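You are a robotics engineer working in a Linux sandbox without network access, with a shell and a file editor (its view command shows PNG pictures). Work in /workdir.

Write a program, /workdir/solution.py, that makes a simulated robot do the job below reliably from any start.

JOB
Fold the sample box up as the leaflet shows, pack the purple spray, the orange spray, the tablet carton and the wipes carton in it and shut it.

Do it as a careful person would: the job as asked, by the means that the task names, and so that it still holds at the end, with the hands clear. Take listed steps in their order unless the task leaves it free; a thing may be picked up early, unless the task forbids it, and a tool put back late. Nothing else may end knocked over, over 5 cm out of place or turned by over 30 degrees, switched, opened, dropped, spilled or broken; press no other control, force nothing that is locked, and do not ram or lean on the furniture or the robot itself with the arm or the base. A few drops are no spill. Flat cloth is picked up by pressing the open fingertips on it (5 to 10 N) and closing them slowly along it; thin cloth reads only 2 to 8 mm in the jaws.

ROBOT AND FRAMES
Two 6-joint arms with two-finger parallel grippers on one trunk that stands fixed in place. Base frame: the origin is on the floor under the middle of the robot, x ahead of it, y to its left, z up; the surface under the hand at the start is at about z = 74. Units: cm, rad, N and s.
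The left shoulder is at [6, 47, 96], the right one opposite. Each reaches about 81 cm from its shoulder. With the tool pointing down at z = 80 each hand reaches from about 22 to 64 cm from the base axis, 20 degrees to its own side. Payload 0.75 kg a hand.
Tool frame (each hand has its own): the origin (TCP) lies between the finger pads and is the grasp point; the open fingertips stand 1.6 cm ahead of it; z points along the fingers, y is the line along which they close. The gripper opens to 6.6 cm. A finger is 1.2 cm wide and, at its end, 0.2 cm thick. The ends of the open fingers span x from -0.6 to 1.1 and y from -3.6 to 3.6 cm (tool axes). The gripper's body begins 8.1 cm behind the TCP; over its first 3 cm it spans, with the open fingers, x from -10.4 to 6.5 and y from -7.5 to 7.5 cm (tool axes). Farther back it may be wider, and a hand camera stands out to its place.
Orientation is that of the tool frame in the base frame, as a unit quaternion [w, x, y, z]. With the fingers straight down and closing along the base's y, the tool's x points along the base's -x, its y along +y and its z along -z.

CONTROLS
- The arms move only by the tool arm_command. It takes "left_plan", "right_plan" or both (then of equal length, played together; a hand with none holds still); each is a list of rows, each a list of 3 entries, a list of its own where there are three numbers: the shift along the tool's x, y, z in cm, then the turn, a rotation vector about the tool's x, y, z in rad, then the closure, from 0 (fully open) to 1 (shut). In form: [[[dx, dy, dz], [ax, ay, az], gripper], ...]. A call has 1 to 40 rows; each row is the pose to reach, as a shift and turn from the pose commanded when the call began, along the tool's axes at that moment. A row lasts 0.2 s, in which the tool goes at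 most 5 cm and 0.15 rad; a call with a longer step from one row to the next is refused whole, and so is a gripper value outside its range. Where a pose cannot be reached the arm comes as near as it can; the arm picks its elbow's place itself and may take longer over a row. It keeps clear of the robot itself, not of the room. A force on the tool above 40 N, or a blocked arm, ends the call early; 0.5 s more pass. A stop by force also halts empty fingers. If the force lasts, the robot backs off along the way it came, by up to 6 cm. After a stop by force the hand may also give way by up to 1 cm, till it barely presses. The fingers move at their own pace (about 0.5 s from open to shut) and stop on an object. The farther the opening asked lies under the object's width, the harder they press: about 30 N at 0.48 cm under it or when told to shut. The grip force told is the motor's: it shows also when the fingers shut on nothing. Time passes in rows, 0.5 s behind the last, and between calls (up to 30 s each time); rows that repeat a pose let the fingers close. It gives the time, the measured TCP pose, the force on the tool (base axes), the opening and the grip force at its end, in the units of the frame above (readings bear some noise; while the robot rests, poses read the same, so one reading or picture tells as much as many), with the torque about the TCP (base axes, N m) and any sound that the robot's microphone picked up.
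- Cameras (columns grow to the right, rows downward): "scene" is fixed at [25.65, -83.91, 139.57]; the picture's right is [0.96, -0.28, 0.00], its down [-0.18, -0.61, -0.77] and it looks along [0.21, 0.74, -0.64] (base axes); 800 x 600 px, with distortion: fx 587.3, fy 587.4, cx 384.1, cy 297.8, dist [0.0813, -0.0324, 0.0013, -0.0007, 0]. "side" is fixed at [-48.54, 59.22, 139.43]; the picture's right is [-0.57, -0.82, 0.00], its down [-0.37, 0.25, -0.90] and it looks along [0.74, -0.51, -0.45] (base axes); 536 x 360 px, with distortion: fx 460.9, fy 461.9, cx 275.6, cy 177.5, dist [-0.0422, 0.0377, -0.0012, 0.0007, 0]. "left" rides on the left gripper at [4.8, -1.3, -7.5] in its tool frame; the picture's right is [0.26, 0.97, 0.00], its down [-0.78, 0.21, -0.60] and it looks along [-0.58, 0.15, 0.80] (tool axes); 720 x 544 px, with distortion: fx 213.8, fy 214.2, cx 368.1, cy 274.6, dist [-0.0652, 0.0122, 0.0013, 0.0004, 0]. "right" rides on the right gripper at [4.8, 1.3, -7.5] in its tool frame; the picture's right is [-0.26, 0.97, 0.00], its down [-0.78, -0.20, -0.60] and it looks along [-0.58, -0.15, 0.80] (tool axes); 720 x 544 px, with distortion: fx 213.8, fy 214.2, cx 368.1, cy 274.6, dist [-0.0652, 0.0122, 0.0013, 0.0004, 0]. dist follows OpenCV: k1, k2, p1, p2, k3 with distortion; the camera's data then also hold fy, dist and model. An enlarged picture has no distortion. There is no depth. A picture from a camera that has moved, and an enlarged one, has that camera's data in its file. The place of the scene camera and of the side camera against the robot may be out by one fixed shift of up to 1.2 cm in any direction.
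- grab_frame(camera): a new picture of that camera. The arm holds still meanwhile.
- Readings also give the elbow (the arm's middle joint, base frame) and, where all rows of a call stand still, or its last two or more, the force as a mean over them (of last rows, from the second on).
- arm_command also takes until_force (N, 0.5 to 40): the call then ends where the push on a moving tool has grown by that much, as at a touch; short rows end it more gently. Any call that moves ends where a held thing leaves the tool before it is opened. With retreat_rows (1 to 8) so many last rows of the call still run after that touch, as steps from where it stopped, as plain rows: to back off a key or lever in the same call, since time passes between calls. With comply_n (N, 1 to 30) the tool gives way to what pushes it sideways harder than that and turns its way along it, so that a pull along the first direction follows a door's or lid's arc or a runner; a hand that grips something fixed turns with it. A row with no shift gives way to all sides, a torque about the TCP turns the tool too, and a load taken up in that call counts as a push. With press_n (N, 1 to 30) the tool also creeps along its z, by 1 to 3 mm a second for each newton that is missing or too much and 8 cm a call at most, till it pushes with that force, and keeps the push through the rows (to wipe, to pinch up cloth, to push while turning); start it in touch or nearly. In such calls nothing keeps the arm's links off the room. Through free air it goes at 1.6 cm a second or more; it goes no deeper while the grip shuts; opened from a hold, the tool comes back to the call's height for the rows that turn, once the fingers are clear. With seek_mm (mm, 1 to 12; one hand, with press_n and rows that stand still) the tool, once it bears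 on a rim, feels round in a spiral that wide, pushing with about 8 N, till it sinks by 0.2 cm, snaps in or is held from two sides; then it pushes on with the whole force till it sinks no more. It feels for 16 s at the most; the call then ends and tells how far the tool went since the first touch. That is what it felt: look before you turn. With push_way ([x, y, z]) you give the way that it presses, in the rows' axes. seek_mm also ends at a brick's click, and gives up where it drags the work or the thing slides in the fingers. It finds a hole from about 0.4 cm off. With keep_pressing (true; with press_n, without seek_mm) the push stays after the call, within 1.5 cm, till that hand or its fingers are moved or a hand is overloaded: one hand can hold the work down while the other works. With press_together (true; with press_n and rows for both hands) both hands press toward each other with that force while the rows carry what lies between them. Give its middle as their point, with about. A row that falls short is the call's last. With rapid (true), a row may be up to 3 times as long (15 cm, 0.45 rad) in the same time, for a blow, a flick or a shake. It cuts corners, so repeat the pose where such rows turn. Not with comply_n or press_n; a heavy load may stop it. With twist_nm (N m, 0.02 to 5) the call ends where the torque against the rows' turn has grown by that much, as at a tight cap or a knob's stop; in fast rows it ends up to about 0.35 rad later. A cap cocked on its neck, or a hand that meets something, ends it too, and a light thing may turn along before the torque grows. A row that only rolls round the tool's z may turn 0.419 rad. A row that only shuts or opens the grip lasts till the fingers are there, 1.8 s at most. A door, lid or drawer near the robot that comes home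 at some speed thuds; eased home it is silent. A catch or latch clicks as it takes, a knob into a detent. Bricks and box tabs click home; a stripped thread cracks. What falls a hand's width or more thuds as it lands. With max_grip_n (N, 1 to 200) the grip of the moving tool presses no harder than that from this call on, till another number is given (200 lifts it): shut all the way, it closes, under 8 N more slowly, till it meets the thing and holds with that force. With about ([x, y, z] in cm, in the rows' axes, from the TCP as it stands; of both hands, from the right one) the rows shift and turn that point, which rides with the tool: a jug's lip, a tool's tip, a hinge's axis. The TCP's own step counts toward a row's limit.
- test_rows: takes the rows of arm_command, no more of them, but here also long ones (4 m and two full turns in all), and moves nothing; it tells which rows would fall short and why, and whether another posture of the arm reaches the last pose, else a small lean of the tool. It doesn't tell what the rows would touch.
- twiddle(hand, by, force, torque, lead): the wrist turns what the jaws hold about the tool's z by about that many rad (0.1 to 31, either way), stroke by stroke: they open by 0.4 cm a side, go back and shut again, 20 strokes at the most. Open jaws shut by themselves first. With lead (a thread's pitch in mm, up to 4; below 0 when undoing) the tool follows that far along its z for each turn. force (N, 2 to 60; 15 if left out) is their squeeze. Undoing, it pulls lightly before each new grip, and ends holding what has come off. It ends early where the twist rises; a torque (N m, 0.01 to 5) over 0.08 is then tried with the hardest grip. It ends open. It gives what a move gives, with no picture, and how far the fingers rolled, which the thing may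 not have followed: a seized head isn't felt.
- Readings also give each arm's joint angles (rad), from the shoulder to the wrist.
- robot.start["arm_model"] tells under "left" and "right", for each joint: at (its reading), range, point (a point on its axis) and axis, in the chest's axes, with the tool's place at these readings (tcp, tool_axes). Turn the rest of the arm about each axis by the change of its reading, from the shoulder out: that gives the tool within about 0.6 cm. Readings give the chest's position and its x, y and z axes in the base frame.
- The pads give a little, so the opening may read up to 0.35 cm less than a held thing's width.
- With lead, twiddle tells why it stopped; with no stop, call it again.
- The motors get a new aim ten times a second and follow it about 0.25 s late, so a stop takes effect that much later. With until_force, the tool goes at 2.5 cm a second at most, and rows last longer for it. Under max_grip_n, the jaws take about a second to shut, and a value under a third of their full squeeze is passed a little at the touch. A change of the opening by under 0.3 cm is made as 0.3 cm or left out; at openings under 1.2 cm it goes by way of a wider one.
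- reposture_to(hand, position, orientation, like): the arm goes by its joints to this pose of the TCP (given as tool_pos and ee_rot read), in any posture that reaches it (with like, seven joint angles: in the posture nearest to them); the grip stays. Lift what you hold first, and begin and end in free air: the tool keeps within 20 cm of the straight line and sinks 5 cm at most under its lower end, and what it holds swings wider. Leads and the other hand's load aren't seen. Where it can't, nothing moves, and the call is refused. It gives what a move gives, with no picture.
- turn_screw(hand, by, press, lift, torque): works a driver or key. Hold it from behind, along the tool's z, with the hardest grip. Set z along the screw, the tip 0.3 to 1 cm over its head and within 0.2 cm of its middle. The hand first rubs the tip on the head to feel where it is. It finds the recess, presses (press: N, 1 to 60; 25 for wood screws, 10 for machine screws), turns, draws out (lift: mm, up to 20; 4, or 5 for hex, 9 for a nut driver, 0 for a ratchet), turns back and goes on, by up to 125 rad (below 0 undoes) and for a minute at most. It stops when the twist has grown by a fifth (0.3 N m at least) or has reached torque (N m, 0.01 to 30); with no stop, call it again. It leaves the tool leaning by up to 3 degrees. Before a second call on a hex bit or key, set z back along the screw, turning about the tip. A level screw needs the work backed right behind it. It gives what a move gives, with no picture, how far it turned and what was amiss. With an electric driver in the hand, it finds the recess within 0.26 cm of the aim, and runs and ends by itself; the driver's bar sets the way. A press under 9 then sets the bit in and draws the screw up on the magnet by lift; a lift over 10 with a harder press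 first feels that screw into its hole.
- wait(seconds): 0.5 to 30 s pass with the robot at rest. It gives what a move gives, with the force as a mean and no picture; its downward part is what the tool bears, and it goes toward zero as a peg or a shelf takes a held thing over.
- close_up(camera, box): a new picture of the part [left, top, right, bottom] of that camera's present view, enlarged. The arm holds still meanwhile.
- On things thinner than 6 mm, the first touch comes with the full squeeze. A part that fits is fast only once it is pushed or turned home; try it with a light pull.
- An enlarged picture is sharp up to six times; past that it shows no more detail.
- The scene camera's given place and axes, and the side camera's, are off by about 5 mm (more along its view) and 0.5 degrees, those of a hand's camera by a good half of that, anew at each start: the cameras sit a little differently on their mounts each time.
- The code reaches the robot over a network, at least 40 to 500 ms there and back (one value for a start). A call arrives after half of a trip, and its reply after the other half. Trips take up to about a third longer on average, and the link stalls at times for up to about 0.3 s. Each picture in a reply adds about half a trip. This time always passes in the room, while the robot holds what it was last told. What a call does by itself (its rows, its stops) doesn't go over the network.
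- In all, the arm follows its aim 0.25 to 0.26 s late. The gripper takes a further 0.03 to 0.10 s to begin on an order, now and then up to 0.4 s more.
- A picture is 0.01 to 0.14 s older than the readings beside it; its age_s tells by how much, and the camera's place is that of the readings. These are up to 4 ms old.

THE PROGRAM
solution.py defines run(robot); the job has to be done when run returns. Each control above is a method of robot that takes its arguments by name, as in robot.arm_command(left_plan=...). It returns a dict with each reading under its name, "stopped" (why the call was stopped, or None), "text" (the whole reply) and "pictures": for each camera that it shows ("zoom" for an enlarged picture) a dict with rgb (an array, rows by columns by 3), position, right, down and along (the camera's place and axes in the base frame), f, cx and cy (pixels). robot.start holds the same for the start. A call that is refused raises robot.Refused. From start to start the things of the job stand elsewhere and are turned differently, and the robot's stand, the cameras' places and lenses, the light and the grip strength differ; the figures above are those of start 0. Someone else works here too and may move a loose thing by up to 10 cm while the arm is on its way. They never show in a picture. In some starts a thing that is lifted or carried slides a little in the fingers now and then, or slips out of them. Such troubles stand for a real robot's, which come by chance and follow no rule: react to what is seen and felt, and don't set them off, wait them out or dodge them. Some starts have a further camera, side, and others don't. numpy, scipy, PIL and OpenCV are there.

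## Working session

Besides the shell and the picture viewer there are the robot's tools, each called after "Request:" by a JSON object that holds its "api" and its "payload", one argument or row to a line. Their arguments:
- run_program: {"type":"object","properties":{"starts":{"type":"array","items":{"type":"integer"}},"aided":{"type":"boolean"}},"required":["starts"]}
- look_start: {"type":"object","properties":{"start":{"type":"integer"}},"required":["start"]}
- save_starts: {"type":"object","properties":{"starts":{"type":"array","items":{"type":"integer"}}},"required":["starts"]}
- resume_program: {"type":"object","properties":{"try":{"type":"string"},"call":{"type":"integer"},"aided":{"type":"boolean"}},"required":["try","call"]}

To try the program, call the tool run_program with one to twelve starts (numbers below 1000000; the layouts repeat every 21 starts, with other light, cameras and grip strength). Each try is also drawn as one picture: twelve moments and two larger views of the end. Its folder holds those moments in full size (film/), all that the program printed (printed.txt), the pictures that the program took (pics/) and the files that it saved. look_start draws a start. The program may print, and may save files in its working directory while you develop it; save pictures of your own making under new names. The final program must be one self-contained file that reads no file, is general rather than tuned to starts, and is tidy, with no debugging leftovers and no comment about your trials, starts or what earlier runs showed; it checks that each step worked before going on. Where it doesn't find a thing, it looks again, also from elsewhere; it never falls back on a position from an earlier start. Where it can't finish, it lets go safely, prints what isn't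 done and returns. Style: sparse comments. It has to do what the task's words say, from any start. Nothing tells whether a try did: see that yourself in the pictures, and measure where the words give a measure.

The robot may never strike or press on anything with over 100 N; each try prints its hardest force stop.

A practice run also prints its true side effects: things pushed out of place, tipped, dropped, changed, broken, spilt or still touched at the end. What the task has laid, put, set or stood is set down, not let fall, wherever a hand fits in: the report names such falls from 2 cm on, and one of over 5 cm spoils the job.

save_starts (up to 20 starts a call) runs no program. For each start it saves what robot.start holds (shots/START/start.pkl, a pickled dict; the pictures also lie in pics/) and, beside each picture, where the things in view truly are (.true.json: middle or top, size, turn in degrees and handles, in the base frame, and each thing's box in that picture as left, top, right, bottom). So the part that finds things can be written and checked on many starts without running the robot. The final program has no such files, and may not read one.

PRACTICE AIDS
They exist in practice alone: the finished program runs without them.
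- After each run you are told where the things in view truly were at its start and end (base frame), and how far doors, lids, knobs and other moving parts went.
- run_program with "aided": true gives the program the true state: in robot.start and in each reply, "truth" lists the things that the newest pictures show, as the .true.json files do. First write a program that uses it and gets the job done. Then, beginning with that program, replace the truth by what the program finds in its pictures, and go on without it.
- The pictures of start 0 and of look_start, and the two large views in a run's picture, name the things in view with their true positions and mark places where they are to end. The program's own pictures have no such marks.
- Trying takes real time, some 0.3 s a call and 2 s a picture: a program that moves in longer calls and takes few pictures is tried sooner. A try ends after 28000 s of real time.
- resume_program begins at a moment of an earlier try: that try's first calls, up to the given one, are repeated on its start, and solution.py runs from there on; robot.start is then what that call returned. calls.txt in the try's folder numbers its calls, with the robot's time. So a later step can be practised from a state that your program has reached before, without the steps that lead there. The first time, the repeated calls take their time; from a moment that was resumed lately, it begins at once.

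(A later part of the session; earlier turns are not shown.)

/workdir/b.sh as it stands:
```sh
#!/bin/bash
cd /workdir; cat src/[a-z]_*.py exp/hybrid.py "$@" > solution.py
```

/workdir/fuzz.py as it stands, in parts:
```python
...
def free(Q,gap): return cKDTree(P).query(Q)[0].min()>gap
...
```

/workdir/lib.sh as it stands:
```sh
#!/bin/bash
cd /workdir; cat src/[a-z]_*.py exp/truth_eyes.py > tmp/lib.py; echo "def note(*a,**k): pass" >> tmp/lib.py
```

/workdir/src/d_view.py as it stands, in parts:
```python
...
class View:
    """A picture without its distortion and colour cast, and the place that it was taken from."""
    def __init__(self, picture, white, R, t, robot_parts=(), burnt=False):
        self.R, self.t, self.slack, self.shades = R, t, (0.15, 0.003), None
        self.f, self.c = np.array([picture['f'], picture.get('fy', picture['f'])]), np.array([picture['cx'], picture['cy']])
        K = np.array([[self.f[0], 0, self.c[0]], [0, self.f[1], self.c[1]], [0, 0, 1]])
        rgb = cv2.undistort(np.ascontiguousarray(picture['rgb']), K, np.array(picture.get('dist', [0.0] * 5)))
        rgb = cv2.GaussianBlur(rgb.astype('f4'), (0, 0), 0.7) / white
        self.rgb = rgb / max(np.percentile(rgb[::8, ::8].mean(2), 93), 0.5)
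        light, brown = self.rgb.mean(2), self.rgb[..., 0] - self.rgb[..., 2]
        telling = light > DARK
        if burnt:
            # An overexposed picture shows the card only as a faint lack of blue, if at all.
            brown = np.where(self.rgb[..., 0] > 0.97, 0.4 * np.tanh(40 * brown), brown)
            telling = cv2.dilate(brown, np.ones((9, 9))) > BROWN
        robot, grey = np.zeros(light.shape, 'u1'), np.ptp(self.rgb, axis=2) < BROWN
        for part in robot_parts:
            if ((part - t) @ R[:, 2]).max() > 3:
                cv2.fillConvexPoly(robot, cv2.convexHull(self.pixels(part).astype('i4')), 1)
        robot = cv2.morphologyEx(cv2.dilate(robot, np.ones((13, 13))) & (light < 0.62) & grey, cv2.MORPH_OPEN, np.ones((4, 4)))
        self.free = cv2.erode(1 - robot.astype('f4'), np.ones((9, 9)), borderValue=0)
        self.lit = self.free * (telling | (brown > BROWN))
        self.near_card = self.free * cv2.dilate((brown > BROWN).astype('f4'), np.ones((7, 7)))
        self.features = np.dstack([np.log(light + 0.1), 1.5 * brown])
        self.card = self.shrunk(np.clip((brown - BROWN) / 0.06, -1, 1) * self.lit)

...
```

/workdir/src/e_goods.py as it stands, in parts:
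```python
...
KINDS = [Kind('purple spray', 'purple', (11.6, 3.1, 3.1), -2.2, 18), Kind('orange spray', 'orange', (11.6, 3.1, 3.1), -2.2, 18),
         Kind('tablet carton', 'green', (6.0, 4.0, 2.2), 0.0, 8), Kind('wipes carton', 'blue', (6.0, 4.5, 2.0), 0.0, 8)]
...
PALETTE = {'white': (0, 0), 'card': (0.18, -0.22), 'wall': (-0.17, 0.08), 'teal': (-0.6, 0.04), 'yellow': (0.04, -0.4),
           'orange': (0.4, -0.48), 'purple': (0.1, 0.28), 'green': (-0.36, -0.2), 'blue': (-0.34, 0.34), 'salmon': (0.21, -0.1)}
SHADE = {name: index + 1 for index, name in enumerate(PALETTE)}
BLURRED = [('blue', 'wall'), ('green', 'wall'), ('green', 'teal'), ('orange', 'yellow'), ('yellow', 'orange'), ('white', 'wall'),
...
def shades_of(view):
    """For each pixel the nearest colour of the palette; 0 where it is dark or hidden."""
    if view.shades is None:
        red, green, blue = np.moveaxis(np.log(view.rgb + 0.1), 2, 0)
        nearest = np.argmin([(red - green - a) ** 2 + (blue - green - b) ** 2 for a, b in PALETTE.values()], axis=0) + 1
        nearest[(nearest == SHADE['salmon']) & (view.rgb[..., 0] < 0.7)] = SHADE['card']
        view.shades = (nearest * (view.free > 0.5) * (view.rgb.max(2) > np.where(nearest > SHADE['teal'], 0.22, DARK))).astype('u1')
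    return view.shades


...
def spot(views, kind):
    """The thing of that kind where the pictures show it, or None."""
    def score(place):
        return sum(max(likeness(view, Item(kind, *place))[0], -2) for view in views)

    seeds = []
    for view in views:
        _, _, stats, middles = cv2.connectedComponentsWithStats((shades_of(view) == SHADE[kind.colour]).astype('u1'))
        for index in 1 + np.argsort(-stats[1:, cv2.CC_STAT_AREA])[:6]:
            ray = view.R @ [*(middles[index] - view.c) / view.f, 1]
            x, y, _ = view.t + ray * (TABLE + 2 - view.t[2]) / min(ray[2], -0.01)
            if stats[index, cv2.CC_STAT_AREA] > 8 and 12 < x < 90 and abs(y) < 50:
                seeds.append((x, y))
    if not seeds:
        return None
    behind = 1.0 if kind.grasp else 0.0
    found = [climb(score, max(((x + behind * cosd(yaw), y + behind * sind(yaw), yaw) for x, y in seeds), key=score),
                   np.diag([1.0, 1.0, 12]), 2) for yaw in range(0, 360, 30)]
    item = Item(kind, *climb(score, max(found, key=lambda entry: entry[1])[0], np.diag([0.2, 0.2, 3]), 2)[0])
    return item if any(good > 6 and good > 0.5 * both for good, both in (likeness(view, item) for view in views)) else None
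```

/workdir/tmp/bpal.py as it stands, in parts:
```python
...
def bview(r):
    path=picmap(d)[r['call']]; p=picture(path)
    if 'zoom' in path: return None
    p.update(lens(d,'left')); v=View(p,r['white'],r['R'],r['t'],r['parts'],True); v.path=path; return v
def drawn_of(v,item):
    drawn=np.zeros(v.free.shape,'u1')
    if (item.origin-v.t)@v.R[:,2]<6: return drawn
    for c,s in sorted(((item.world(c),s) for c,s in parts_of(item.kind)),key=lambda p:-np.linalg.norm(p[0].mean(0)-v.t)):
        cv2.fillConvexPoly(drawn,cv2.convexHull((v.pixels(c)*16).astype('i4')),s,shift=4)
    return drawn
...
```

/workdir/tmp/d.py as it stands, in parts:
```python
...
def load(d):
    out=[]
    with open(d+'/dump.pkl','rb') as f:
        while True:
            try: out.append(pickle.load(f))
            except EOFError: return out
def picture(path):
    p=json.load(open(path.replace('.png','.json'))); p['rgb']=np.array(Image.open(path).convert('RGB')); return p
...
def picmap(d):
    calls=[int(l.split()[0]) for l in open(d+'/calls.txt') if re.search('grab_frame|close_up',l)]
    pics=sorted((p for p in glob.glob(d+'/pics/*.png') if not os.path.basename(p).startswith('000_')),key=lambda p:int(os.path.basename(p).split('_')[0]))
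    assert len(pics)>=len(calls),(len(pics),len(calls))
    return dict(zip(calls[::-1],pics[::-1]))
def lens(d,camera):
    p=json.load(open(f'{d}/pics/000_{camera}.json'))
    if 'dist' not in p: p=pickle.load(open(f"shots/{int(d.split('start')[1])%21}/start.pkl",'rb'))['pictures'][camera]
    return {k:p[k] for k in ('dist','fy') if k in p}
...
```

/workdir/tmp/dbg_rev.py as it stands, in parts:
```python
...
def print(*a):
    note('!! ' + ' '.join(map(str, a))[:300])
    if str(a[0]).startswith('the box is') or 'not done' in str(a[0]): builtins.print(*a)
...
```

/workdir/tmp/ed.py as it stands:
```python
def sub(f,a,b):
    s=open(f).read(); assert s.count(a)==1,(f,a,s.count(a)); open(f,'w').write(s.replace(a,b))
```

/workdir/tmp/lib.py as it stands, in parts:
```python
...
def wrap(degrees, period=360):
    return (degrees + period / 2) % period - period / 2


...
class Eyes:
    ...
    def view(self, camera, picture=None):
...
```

```bash
cd /workdir; PYTHONPATH=tmp python3 - <<'E'
from ed import sub
sub('src/e_goods.py',"""SHADE = {name""","""WASHED_OUT = dict(PALETTE, card=(0.14, -0.2), wall=(-0.12, 0.01), teal=(-0.9, 0), orange=(0.28, -0.55), purple=(0.08, 0.12),
                  blue=(-0.3, 0.05), salmon=(0.1, -0.06))
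SHADE = {name""")
sub('src/e_goods.py',"""        nearest = np.argmin([(red - green - a) ** 2 + (blue - green - b) ** 2 for a, b in PALETTE.values()], axis=0) + 1
""","""        palette = WASHED_OUT if view.burnt else PALETTE
        nearest = np.argmin([(red - green - a) ** 2 + (blue - green - b) ** 2 for a, b in palette.values()], axis=0) + 1
""")
sub('src/d_view.py',"self.R, self.t, self.slack, self.shades = R, t, (0.15, 0.003), None","self.R, self.t, self.slack, self.shades, self.burnt = R, t, (0.15, 0.003), None, burnt")
E
./lib.sh; cat > tmp/bev2.py <<'E'
from tmp.d import *
import tmp.lib as L, time
cases=[]
for d in ['runs/133_start2023','runs/127_start129','runs/127_start134','runs/127_start142']:
    for e in load(d):
        if e['what']=='spot' and e['got'] and len(e['views'])==1 and e['views'][0]['camera']=='left' and e['true']:
            cases.append((d,e))
cases=cases[1::2]
for gain in map(int,sys.argv[1:]):
  res={False:[],True:[]}
  for d,e in cases:
    r=e['views'][0]; path=picmap(d)[r['call']]; p=picture(path); p.update(lens(d,'left')); got=e['got']
    p['rgb']=np.clip(cv2.GaussianBlur(p['rgb'].astype('f4'),(0,0),0.6)*gain/r['white']*[1.03,1,0.95],0,255).astype('u1')
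    K=[k for k in KINDS if k.name==e['kind']][0]
    for b in res:
        it=spot([View(p,np.full(3,255.0),r['R'],r['t'],r['parts'],b)],K)
        res[b].append(K.colour[0]+'-' if not it else '.' if np.hypot(it.x-got[0],it.y-got[1])<0.45 and abs(wrap(it.yaw-got[2],360 if it.round else 180))<7 else K.colour[0]+'X')
  for b in res: print(gain,b,*res[b])
E
(PYTHONPATH=$PYTHONPATH:. python3 tmp/bev2.py 270 340 > tmp/bev_a.txt 2>&1 & PYTHONPATH=$PYTHONPATH:. python3 tmp/bev2.py 300 420 > tmp/bev_b.txt 2>&1 ; wait); cat tmp/bev_a.txt tmp/bev_b.txt
cat > tmp/bev3.py <<'E'
from tmp.bpal import *
for call,r in sorted(rec.items()):
    v=bview(r)
    if v is None: continue
    out=[]
    for it in TR:
        dr=drawn_of(v,it); n=int(v.free[dr>0].sum())
        got=spot([v],it.kind)
        if got or n>700: out.append(f"{it.kind.colour}[{n}] "+('-' if not got else f'{np.hypot(it.x-got.x,it.y-got.y):.1f}/{abs(wrap(it.yaw-got.yaw,360 if it.round else 180)):.0f}'))
    if out: print(call,*out)
E
PYTHONPATH=$PYTHONPATH:. python3 tmp/bev3.py
```

```text
270 False . . . . . . . . . . . oX . . . bX b- . . . . . . . . . . . . . oX . . . . .
270 True . . . oX . . . . . . . . . . . bX . . . . . . oX . . . . . . . oX . . . . .
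340 False . . . . . . . . . p- . . . . . bX b- . . . . . . . . . . . . . . g- . b- . .
340 True . . . . . . . . . p- . . . . . . bX . . . . . . . . . . . . . . . . . . .
300 False . . . . . . . . . . . . . . . bX b- . . . . . . . . . . . . . . gX . . . .
300 True . . . oX . . . . . . . . . . . . . . . . . . oX . . . . . . . oX . . . . .
420 False p- . . oX g- . b- p- . p- pX oX . . . bX b- b- . b- p- . . . . b- . . p- pX oX gX . b- p- g-
420 True . . . oX . . . . . p- . oX . . . bX b- b- . . . . . . . . . . . . oX g- . . p- g-
73
216 purple[871] - orange[998] -
259 green[1059] -
262 green[1110] -
283 green[2613] 1.5/12
286 green[2552] 1.5/11
308 green[1877] 0.6/1
313 green[1705] -
334 green[2843] 0.7/0
338 green[2803] 0.6/2
359 green[2016] 0.5/2
363 green[2026] 0.4/2
409 purple[862] - orange[991] - green[360] 0.7/20 blue[507] 0.2/5
432 purple[867] - orange[992] -
455 purple[863] - orange[982] - green[349] 0.8/20
462 blue[0] 79.4/24
477 blue[0] 78.1/12
518 blue[0] 78.5/9
547 blue[0] 77.3/84
592 purple[861] - orange[984] - green[350] 0.7/20
637 purple[858] - orange[997] -
678 purple[865] - orange[994] - green[350] 0.4/8
702 purple[3067] 0.3/2 orange[2959] 0.3/2 blue[4102] 0.6/0
855 blue[749] -
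875 purple[857] - orange[974] - green[350] 0.3/20
894 purple[855] - orange[979] - blue[510] 78.5/12
903 purple[2622] - green[1330] 0.9/11 blue[1363] 77.6/12
932 purple[2836] - green[1326] 0.8/11
935 purple[3280] - green[1360] 0.5/2 blue[531] 76.3/84
960 purple[2272] - orange[5441] - blue[0] 76.9/84
1003 purple[2540] 0.4/2 orange[2912] 0.5/19 blue[816] 0.2/15
1005 purple[2629] 0.4/2 orange[2945] 0.5/16 blue[831] 0.1/9
1032 purple[862] - orange[974] - green[348] 0.4/12
1055 purple[858] - orange[981] - green[349] 0.5/2
1080 purple[855] - orange[979] -
1121 purple[855] - orange[978] - green[348] 0.6/7 blue[501] 0.1/2
1146 purple[858] - orange[975] - green[345] 0.6/7 blue[503] 0.1/2
1173 purple[857] - orange[977] -
1196 purple[857] - orange[976] - blue[504] 77.5/89
1233 purple[857] - orange[976] - green[346] 0.6/17
1256 purple[859] - orange[975] - green[346] 0.7/8 blue[507] 0.4/0
1283 purple[859] - orange[975] - green[346] 0.9/20
1290 purple[9801] 0.1/0 orange[5672] - green[2700] - blue[7251] 0.1/0
1300 purple[9227] - orange[4738] - green[3088] - blue[7376] -
1303 purple[9066] 0.1/2 orange[4370] 7.7/18 green[1714] - blue[7376] 0.3/0
1323 purple[859] - orange[991] - green[352] 0.9/8 blue[508] 82.0/28
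1367 purple[1266] - orange[1452] 0.4/1 blue[795] -
1371 purple[1088] - orange[1011] 0.8/14
1378 purple[1854] - orange[1264] 0.7/6 blue[429] 0.3/3
1382 purple[1566] - orange[2492] - green[1095] 0.3/3 blue[2022] 0.2/0
1386 green[1495] - blue[6059] 0.2/0
1394 purple[3888] 0.1/4 orange[3356] 0.8/16
```

```bash
cd /workdir; PYTHONPATH=tmp python3 - <<'E'
from ed import sub
sub('src/e_goods.py',"""wall=(-0.12, 0.01), teal=(-0.9, 0), orange=(0.28, -0.55), purple=(0.08, 0.12),
                  blue=(-0.3, 0.05), salmon=(0.1, -0.06))""","""wall=(-0.12, 0.01), orange=(0.28, -0.55), purple=(0.08, 0.12), blue=(-0.3, 0.05),
                  salmon=(0.1, -0.06))""")
E
./lib.sh; (PYTHONPATH=$PYTHONPATH:. python3 tmp/bev2.py 380 420 > tmp/bev_a.txt 2>&1 &  PYTHONPATH=$PYTHONPATH:. python3 tmp/bev3.py | grep -o "^[0-9]* \|blue[^ ]* [^ ]*" | tr '\n' ' ' ; wait); echo; cat tmp/bev_a.txt; grep "not between\|not in the grip" -B6 runs/127_start130/log.txt | cut -c1-190 | head -50
```

```text
216  259  262  283  286  308  313  334  338  359  363  409  blue[507] 0.2/5 432  455  462  blue[0] 77.6/30 477  blue[0] 76.8/72 501  blue[0] 77.2/6 518  blue[0] 76.8/84 547  blue[0] 76.6/84 592  637  678  702  blue[4102] 0.6/0 855  blue[749] - 875  894  blue[510] 76.9/78 903  blue[1363] 75.9/89 932  935  blue[531] 75.8/72 960  blue[0] 74.6/84 1003  blue[816] 0.2/15 1005  blue[831] 0.1/9 1032  1055  1080  1121  blue[501] 0.1/2 1146  blue[503] 0.1/2 1173  1196  blue[504] 77.4/83 1233  1256  blue[507] 0.4/0 1283  1290  blue[7251] 0.1/0 1300  blue[7376] - 1303  blue[7376] 0.3/0 1323  blue[508] 81.2/90 1367  blue[795] - 1371  1378  blue[429] 0.3/3 1382  blue[2022] 0.2/0 1386  blue[6059] 0.2/0 1394  
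380 False . . . oX . . b- . . p- . o- . . . bX b- b- . b- . . . . . b- . . . . o- g- . b- p- .
380 True . . oX . . . b- . . p- . . . . . bX . . . . . . . . . b- . . . . . g- . b- p- .
420 False p- . . oX g- . b- p- . p- pX oX . . . bX b- b- . b- p- . . . . b- . . p- pX oX gX . b- p- g-
420 True . . . oX . . b- . . p- . oX . . . bX b- b- . . . . . . . b- . . . . oX g- . b- p- g-
1430 2042 put [3.63 3.46 0.3 ] 90 cost 0.0 op 3.92 | err -0.4,-0.2,-0 true 39.4,6.7,81.8,91 tilt 0
1436 2048   down 0.17 off [-0.07 -0.  ] [ 0.13 -0.32] op 3.95 | err -0.4,1.2,-0 true 39.4,5.3,75.4,91 tilt 0
1441 2053   check tablet carton True [3.88 2.21 0.3 ] 89 | err -0.1,-0.1,-1 true 39.4,5.3,75.4,91 tilt 0
1443 2053   check wipes carton False [30.89 18.54  0.3 ] 32 | err -0.5,0.0,-2 true 66.6,21.8,75.0,-146 tilt 0
1455 2073 pick left wipes carton (Grip(spin=270, lean=-34, along=1.2, width=6.0), 10) | err -0.3,0.1,0 true 66.6,21.8,75.0,-146 tilt 0
1458 2077   between False | err -0.3,0.1,0 true 66.6,21.8,75.0,-146 tilt 0
1458 2077 !! the wipes carton is not between the fingers
1468 2085    look 4 [ 0.17 -0.16 -0.24] {'fore ear+': -7, 'fore ear-': -6} | (35.6,3.1,0) 
1469 2085   check wipes carton False [30.77 18.68  0.3 ] 36 | err -0.2,0.0,1 true 66.5,21.8,75.0,-145 tilt 0
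1478 2099 pick left wipes carton (Grip(spin=270, lean=-34, along=1.2, width=6.0), 10) | err -0.4,0.1,0 true 66.5,21.8,75.0,-145 tilt 0
1481 2102   between True | err 0.3,-0.1,-84 true 66.8,21.5,75.0,-145 tilt 0
1481 2102 !! the wipes carton is not between the fingers
1491 2111    look 4 [ 0.18 -0.17 -0.23] {'fore ear+': -7, 'fore ear-': -6} | (35.6,3.1,0) 
1492 2111   check wipes carton False [30.81 18.39  0.3 ] 37 | err -0.2,0.1,2 true 66.5,21.4,75.0,-145 tilt 0
1501 2125 pick left wipes carton (Grip(spin=270, lean=-24, along=0, width=6.0), 20) | err -0.3,0.1,1 true 66.5,21.4,75.0,-145 tilt 0
1504 2129   between True | err -0.4,0.2,1 true 66.5,21.4,75.0,-145 tilt 0
1506 2132    miss left -0.24 [-0.    0.14]
1508 2150   gripped 2.8 5.1N [ 0.5  -0.06] | err -2.1,-0.8,2 true 68.3,22.3,75.0,-146 tilt 0
1510 2156 !! the wipes carton is not in the grip
```

```bash
cd /workdir; PYTHONPATH=tmp python3 - <<'E'
from ed import sub
sub('src/e_goods.py',"""wall=(-0.12, 0.01), orange=(0.28, -0.55), purple=(0.08, 0.12), blue=(-0.3, 0.05),
                  salmon=(0.1, -0.06))""","""wall=(-0.12, 0.01), teal=(-0.9, 0), orange=(0.28, -0.55), purple=(0.08, 0.12),
                  blue=(-0.3, 0.05), salmon=(0.1, -0.06))""")
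sub('src/e_goods.py',"12 < x < 90 and abs(y) < 50","12 < x < 90 and -38 < y < 50")
E
./lib.sh; PYTHONPATH=$PYTHONPATH:. python3 tmp/bev3.py | grep -o "blue[^ ]* [^ ]*" | tr '\n' ' '; echo; sed -n '/^1510/,$p' runs/127_start130/log.txt | cut -c1-170 | head -24; ./b.sh
```

```text
blue[507] 0.2/5 blue[4102] 0.6/0 blue[749] - blue[1363] 1.7/56 blue[816] 0.2/15 blue[831] 0.1/9 blue[501] 0.1/2 blue[503] 0.1/2 blue[507] 0.4/0 blue[7251] 0.1/0 blue[7376] 0.4/1 blue[7376] 0.3/0 blue[795] - blue[429] 0.3/3 blue[2022] 0.2/0 blue[6059] 0.2/0 
1510 2156 !! the wipes carton is not in the grip
1520 2164    look 4 [ 0.21 -0.17 -0.24] {'fore ear+': -7, 'fore ear-': -6} | (35.6,3.1,0) 
1521 2164   check wipes carton False [33.2  19.43  0.3 ] 34 | err -0.3,-0.0,0 true 69.0,22.6,75.0,-146 tilt 0
1532 2184 pick left wipes carton (Grip(spin=90, lean=46, along=1.2, width=6.0), 0) | err -0.3,0.1,0 true 69.0,22.6,75.0,-146 tilt 0
1535 2187   between True | err -0.3,0.0,-1 true 69.0,22.6,75.0,-146 tilt 0
1537 2191    miss left -0.50 [-0.05 -0.07]
1539 2195   gripped 5.88 5.9N [-0.17 -0.39] | err -0.0,0.4,0 true 68.7,22.3,75.0,-146 tilt 0
1546 2202    look 2 [ 0.05 -0.26 -0.05] {'fore ear+': -7, 'fore ear-': -6} | (35.6,3.1,0) 
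1549 2206 put [17.59  5.98  0.3 ] -1 cost 21.1 op 5.88 | err -0.1,0.1,0 true 53.1,8.9,82.3,-180 tilt 1
1555 2212   down -0.22 off [0.17 0.22] [0.35 0.14] op 5.92 | err -0.3,0.1,-1 true 53.3,8.9,75.0,-179 tilt 0
1560 2217   check wipes carton False [17.78  5.84  0.3 ] 1 | err -0.1,-0.0,0 true 53.3,8.9,75.0,-179 tilt 0
1569 2229 pick left wipes carton (Grip(spin=0, lean=-24, along=1.2, width=4.5), -10) | err -0.2,0.0,0 true 53.3,8.9,75.0,-179 tilt 0
1572 2233   between True | err -0.2,-0.1,0 true 53.3,8.9,75.0,-179 tilt 0
1574 2236    miss left -0.32 [0.11 0.03]
1576 2241   gripped 4.62 8.0N [ 0.38 -0.16] | err -0.2,-0.1,0 true 53.3,9.0,75.0,-179 tilt 0
1583 2251    look 2 [ 0.03 -0.3   0.11] {'fore ear+': -7, 'fore ear-': -6} | (35.6,3.1,0) 
1586 2255 put [-3.67  3.7   0.3 ] 90 cost 0.2 op 4.62 | err -0.4,-0.0,1 true 32.1,6.5,82.9,-90 tilt 9
1592 2262   down -0.60 off [0.07 0.12] [-0.18 -0.09] op 4.41 | err 0.0,1.1,1 true 31.7,5.4,75.3,-90 tilt 0
1597 2267   check wipes carton True [-3.89  2.93  0.3 ] 91 | err -0.2,0.3,2 true 31.7,5.4,75.3,-90 tilt 0
1598 2267    look 1 [-0.02 -0.11 -0.27] {'fore ear+': -7, 'fore ear-': -6} | (35.6,3.1,0) 
1602 2267   check purple spray True [ 0.64 -5.88  0.3 ] 168 | err -0.0,0.0,-11 true 36.1,-2.9,75.9,179 tilt 90
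1603 2267   check orange spray True [ 0.1  -1.78  0.3 ] 6 | err 0.0,0.3,4 true 35.5,0.9,75.8,2 tilt 90
1604 2267   check tablet carton True [3.8  2.35 0.3 ] 90 | err -0.2,0.1,-1 true 39.4,5.3,75.4,91 tilt 0
1605 2267   check wipes carton True [-3.87  2.69  0.3 ] 92 | err -0.2,0.3,2 true 31.7,5.4,75.3,-90 tilt 0
```

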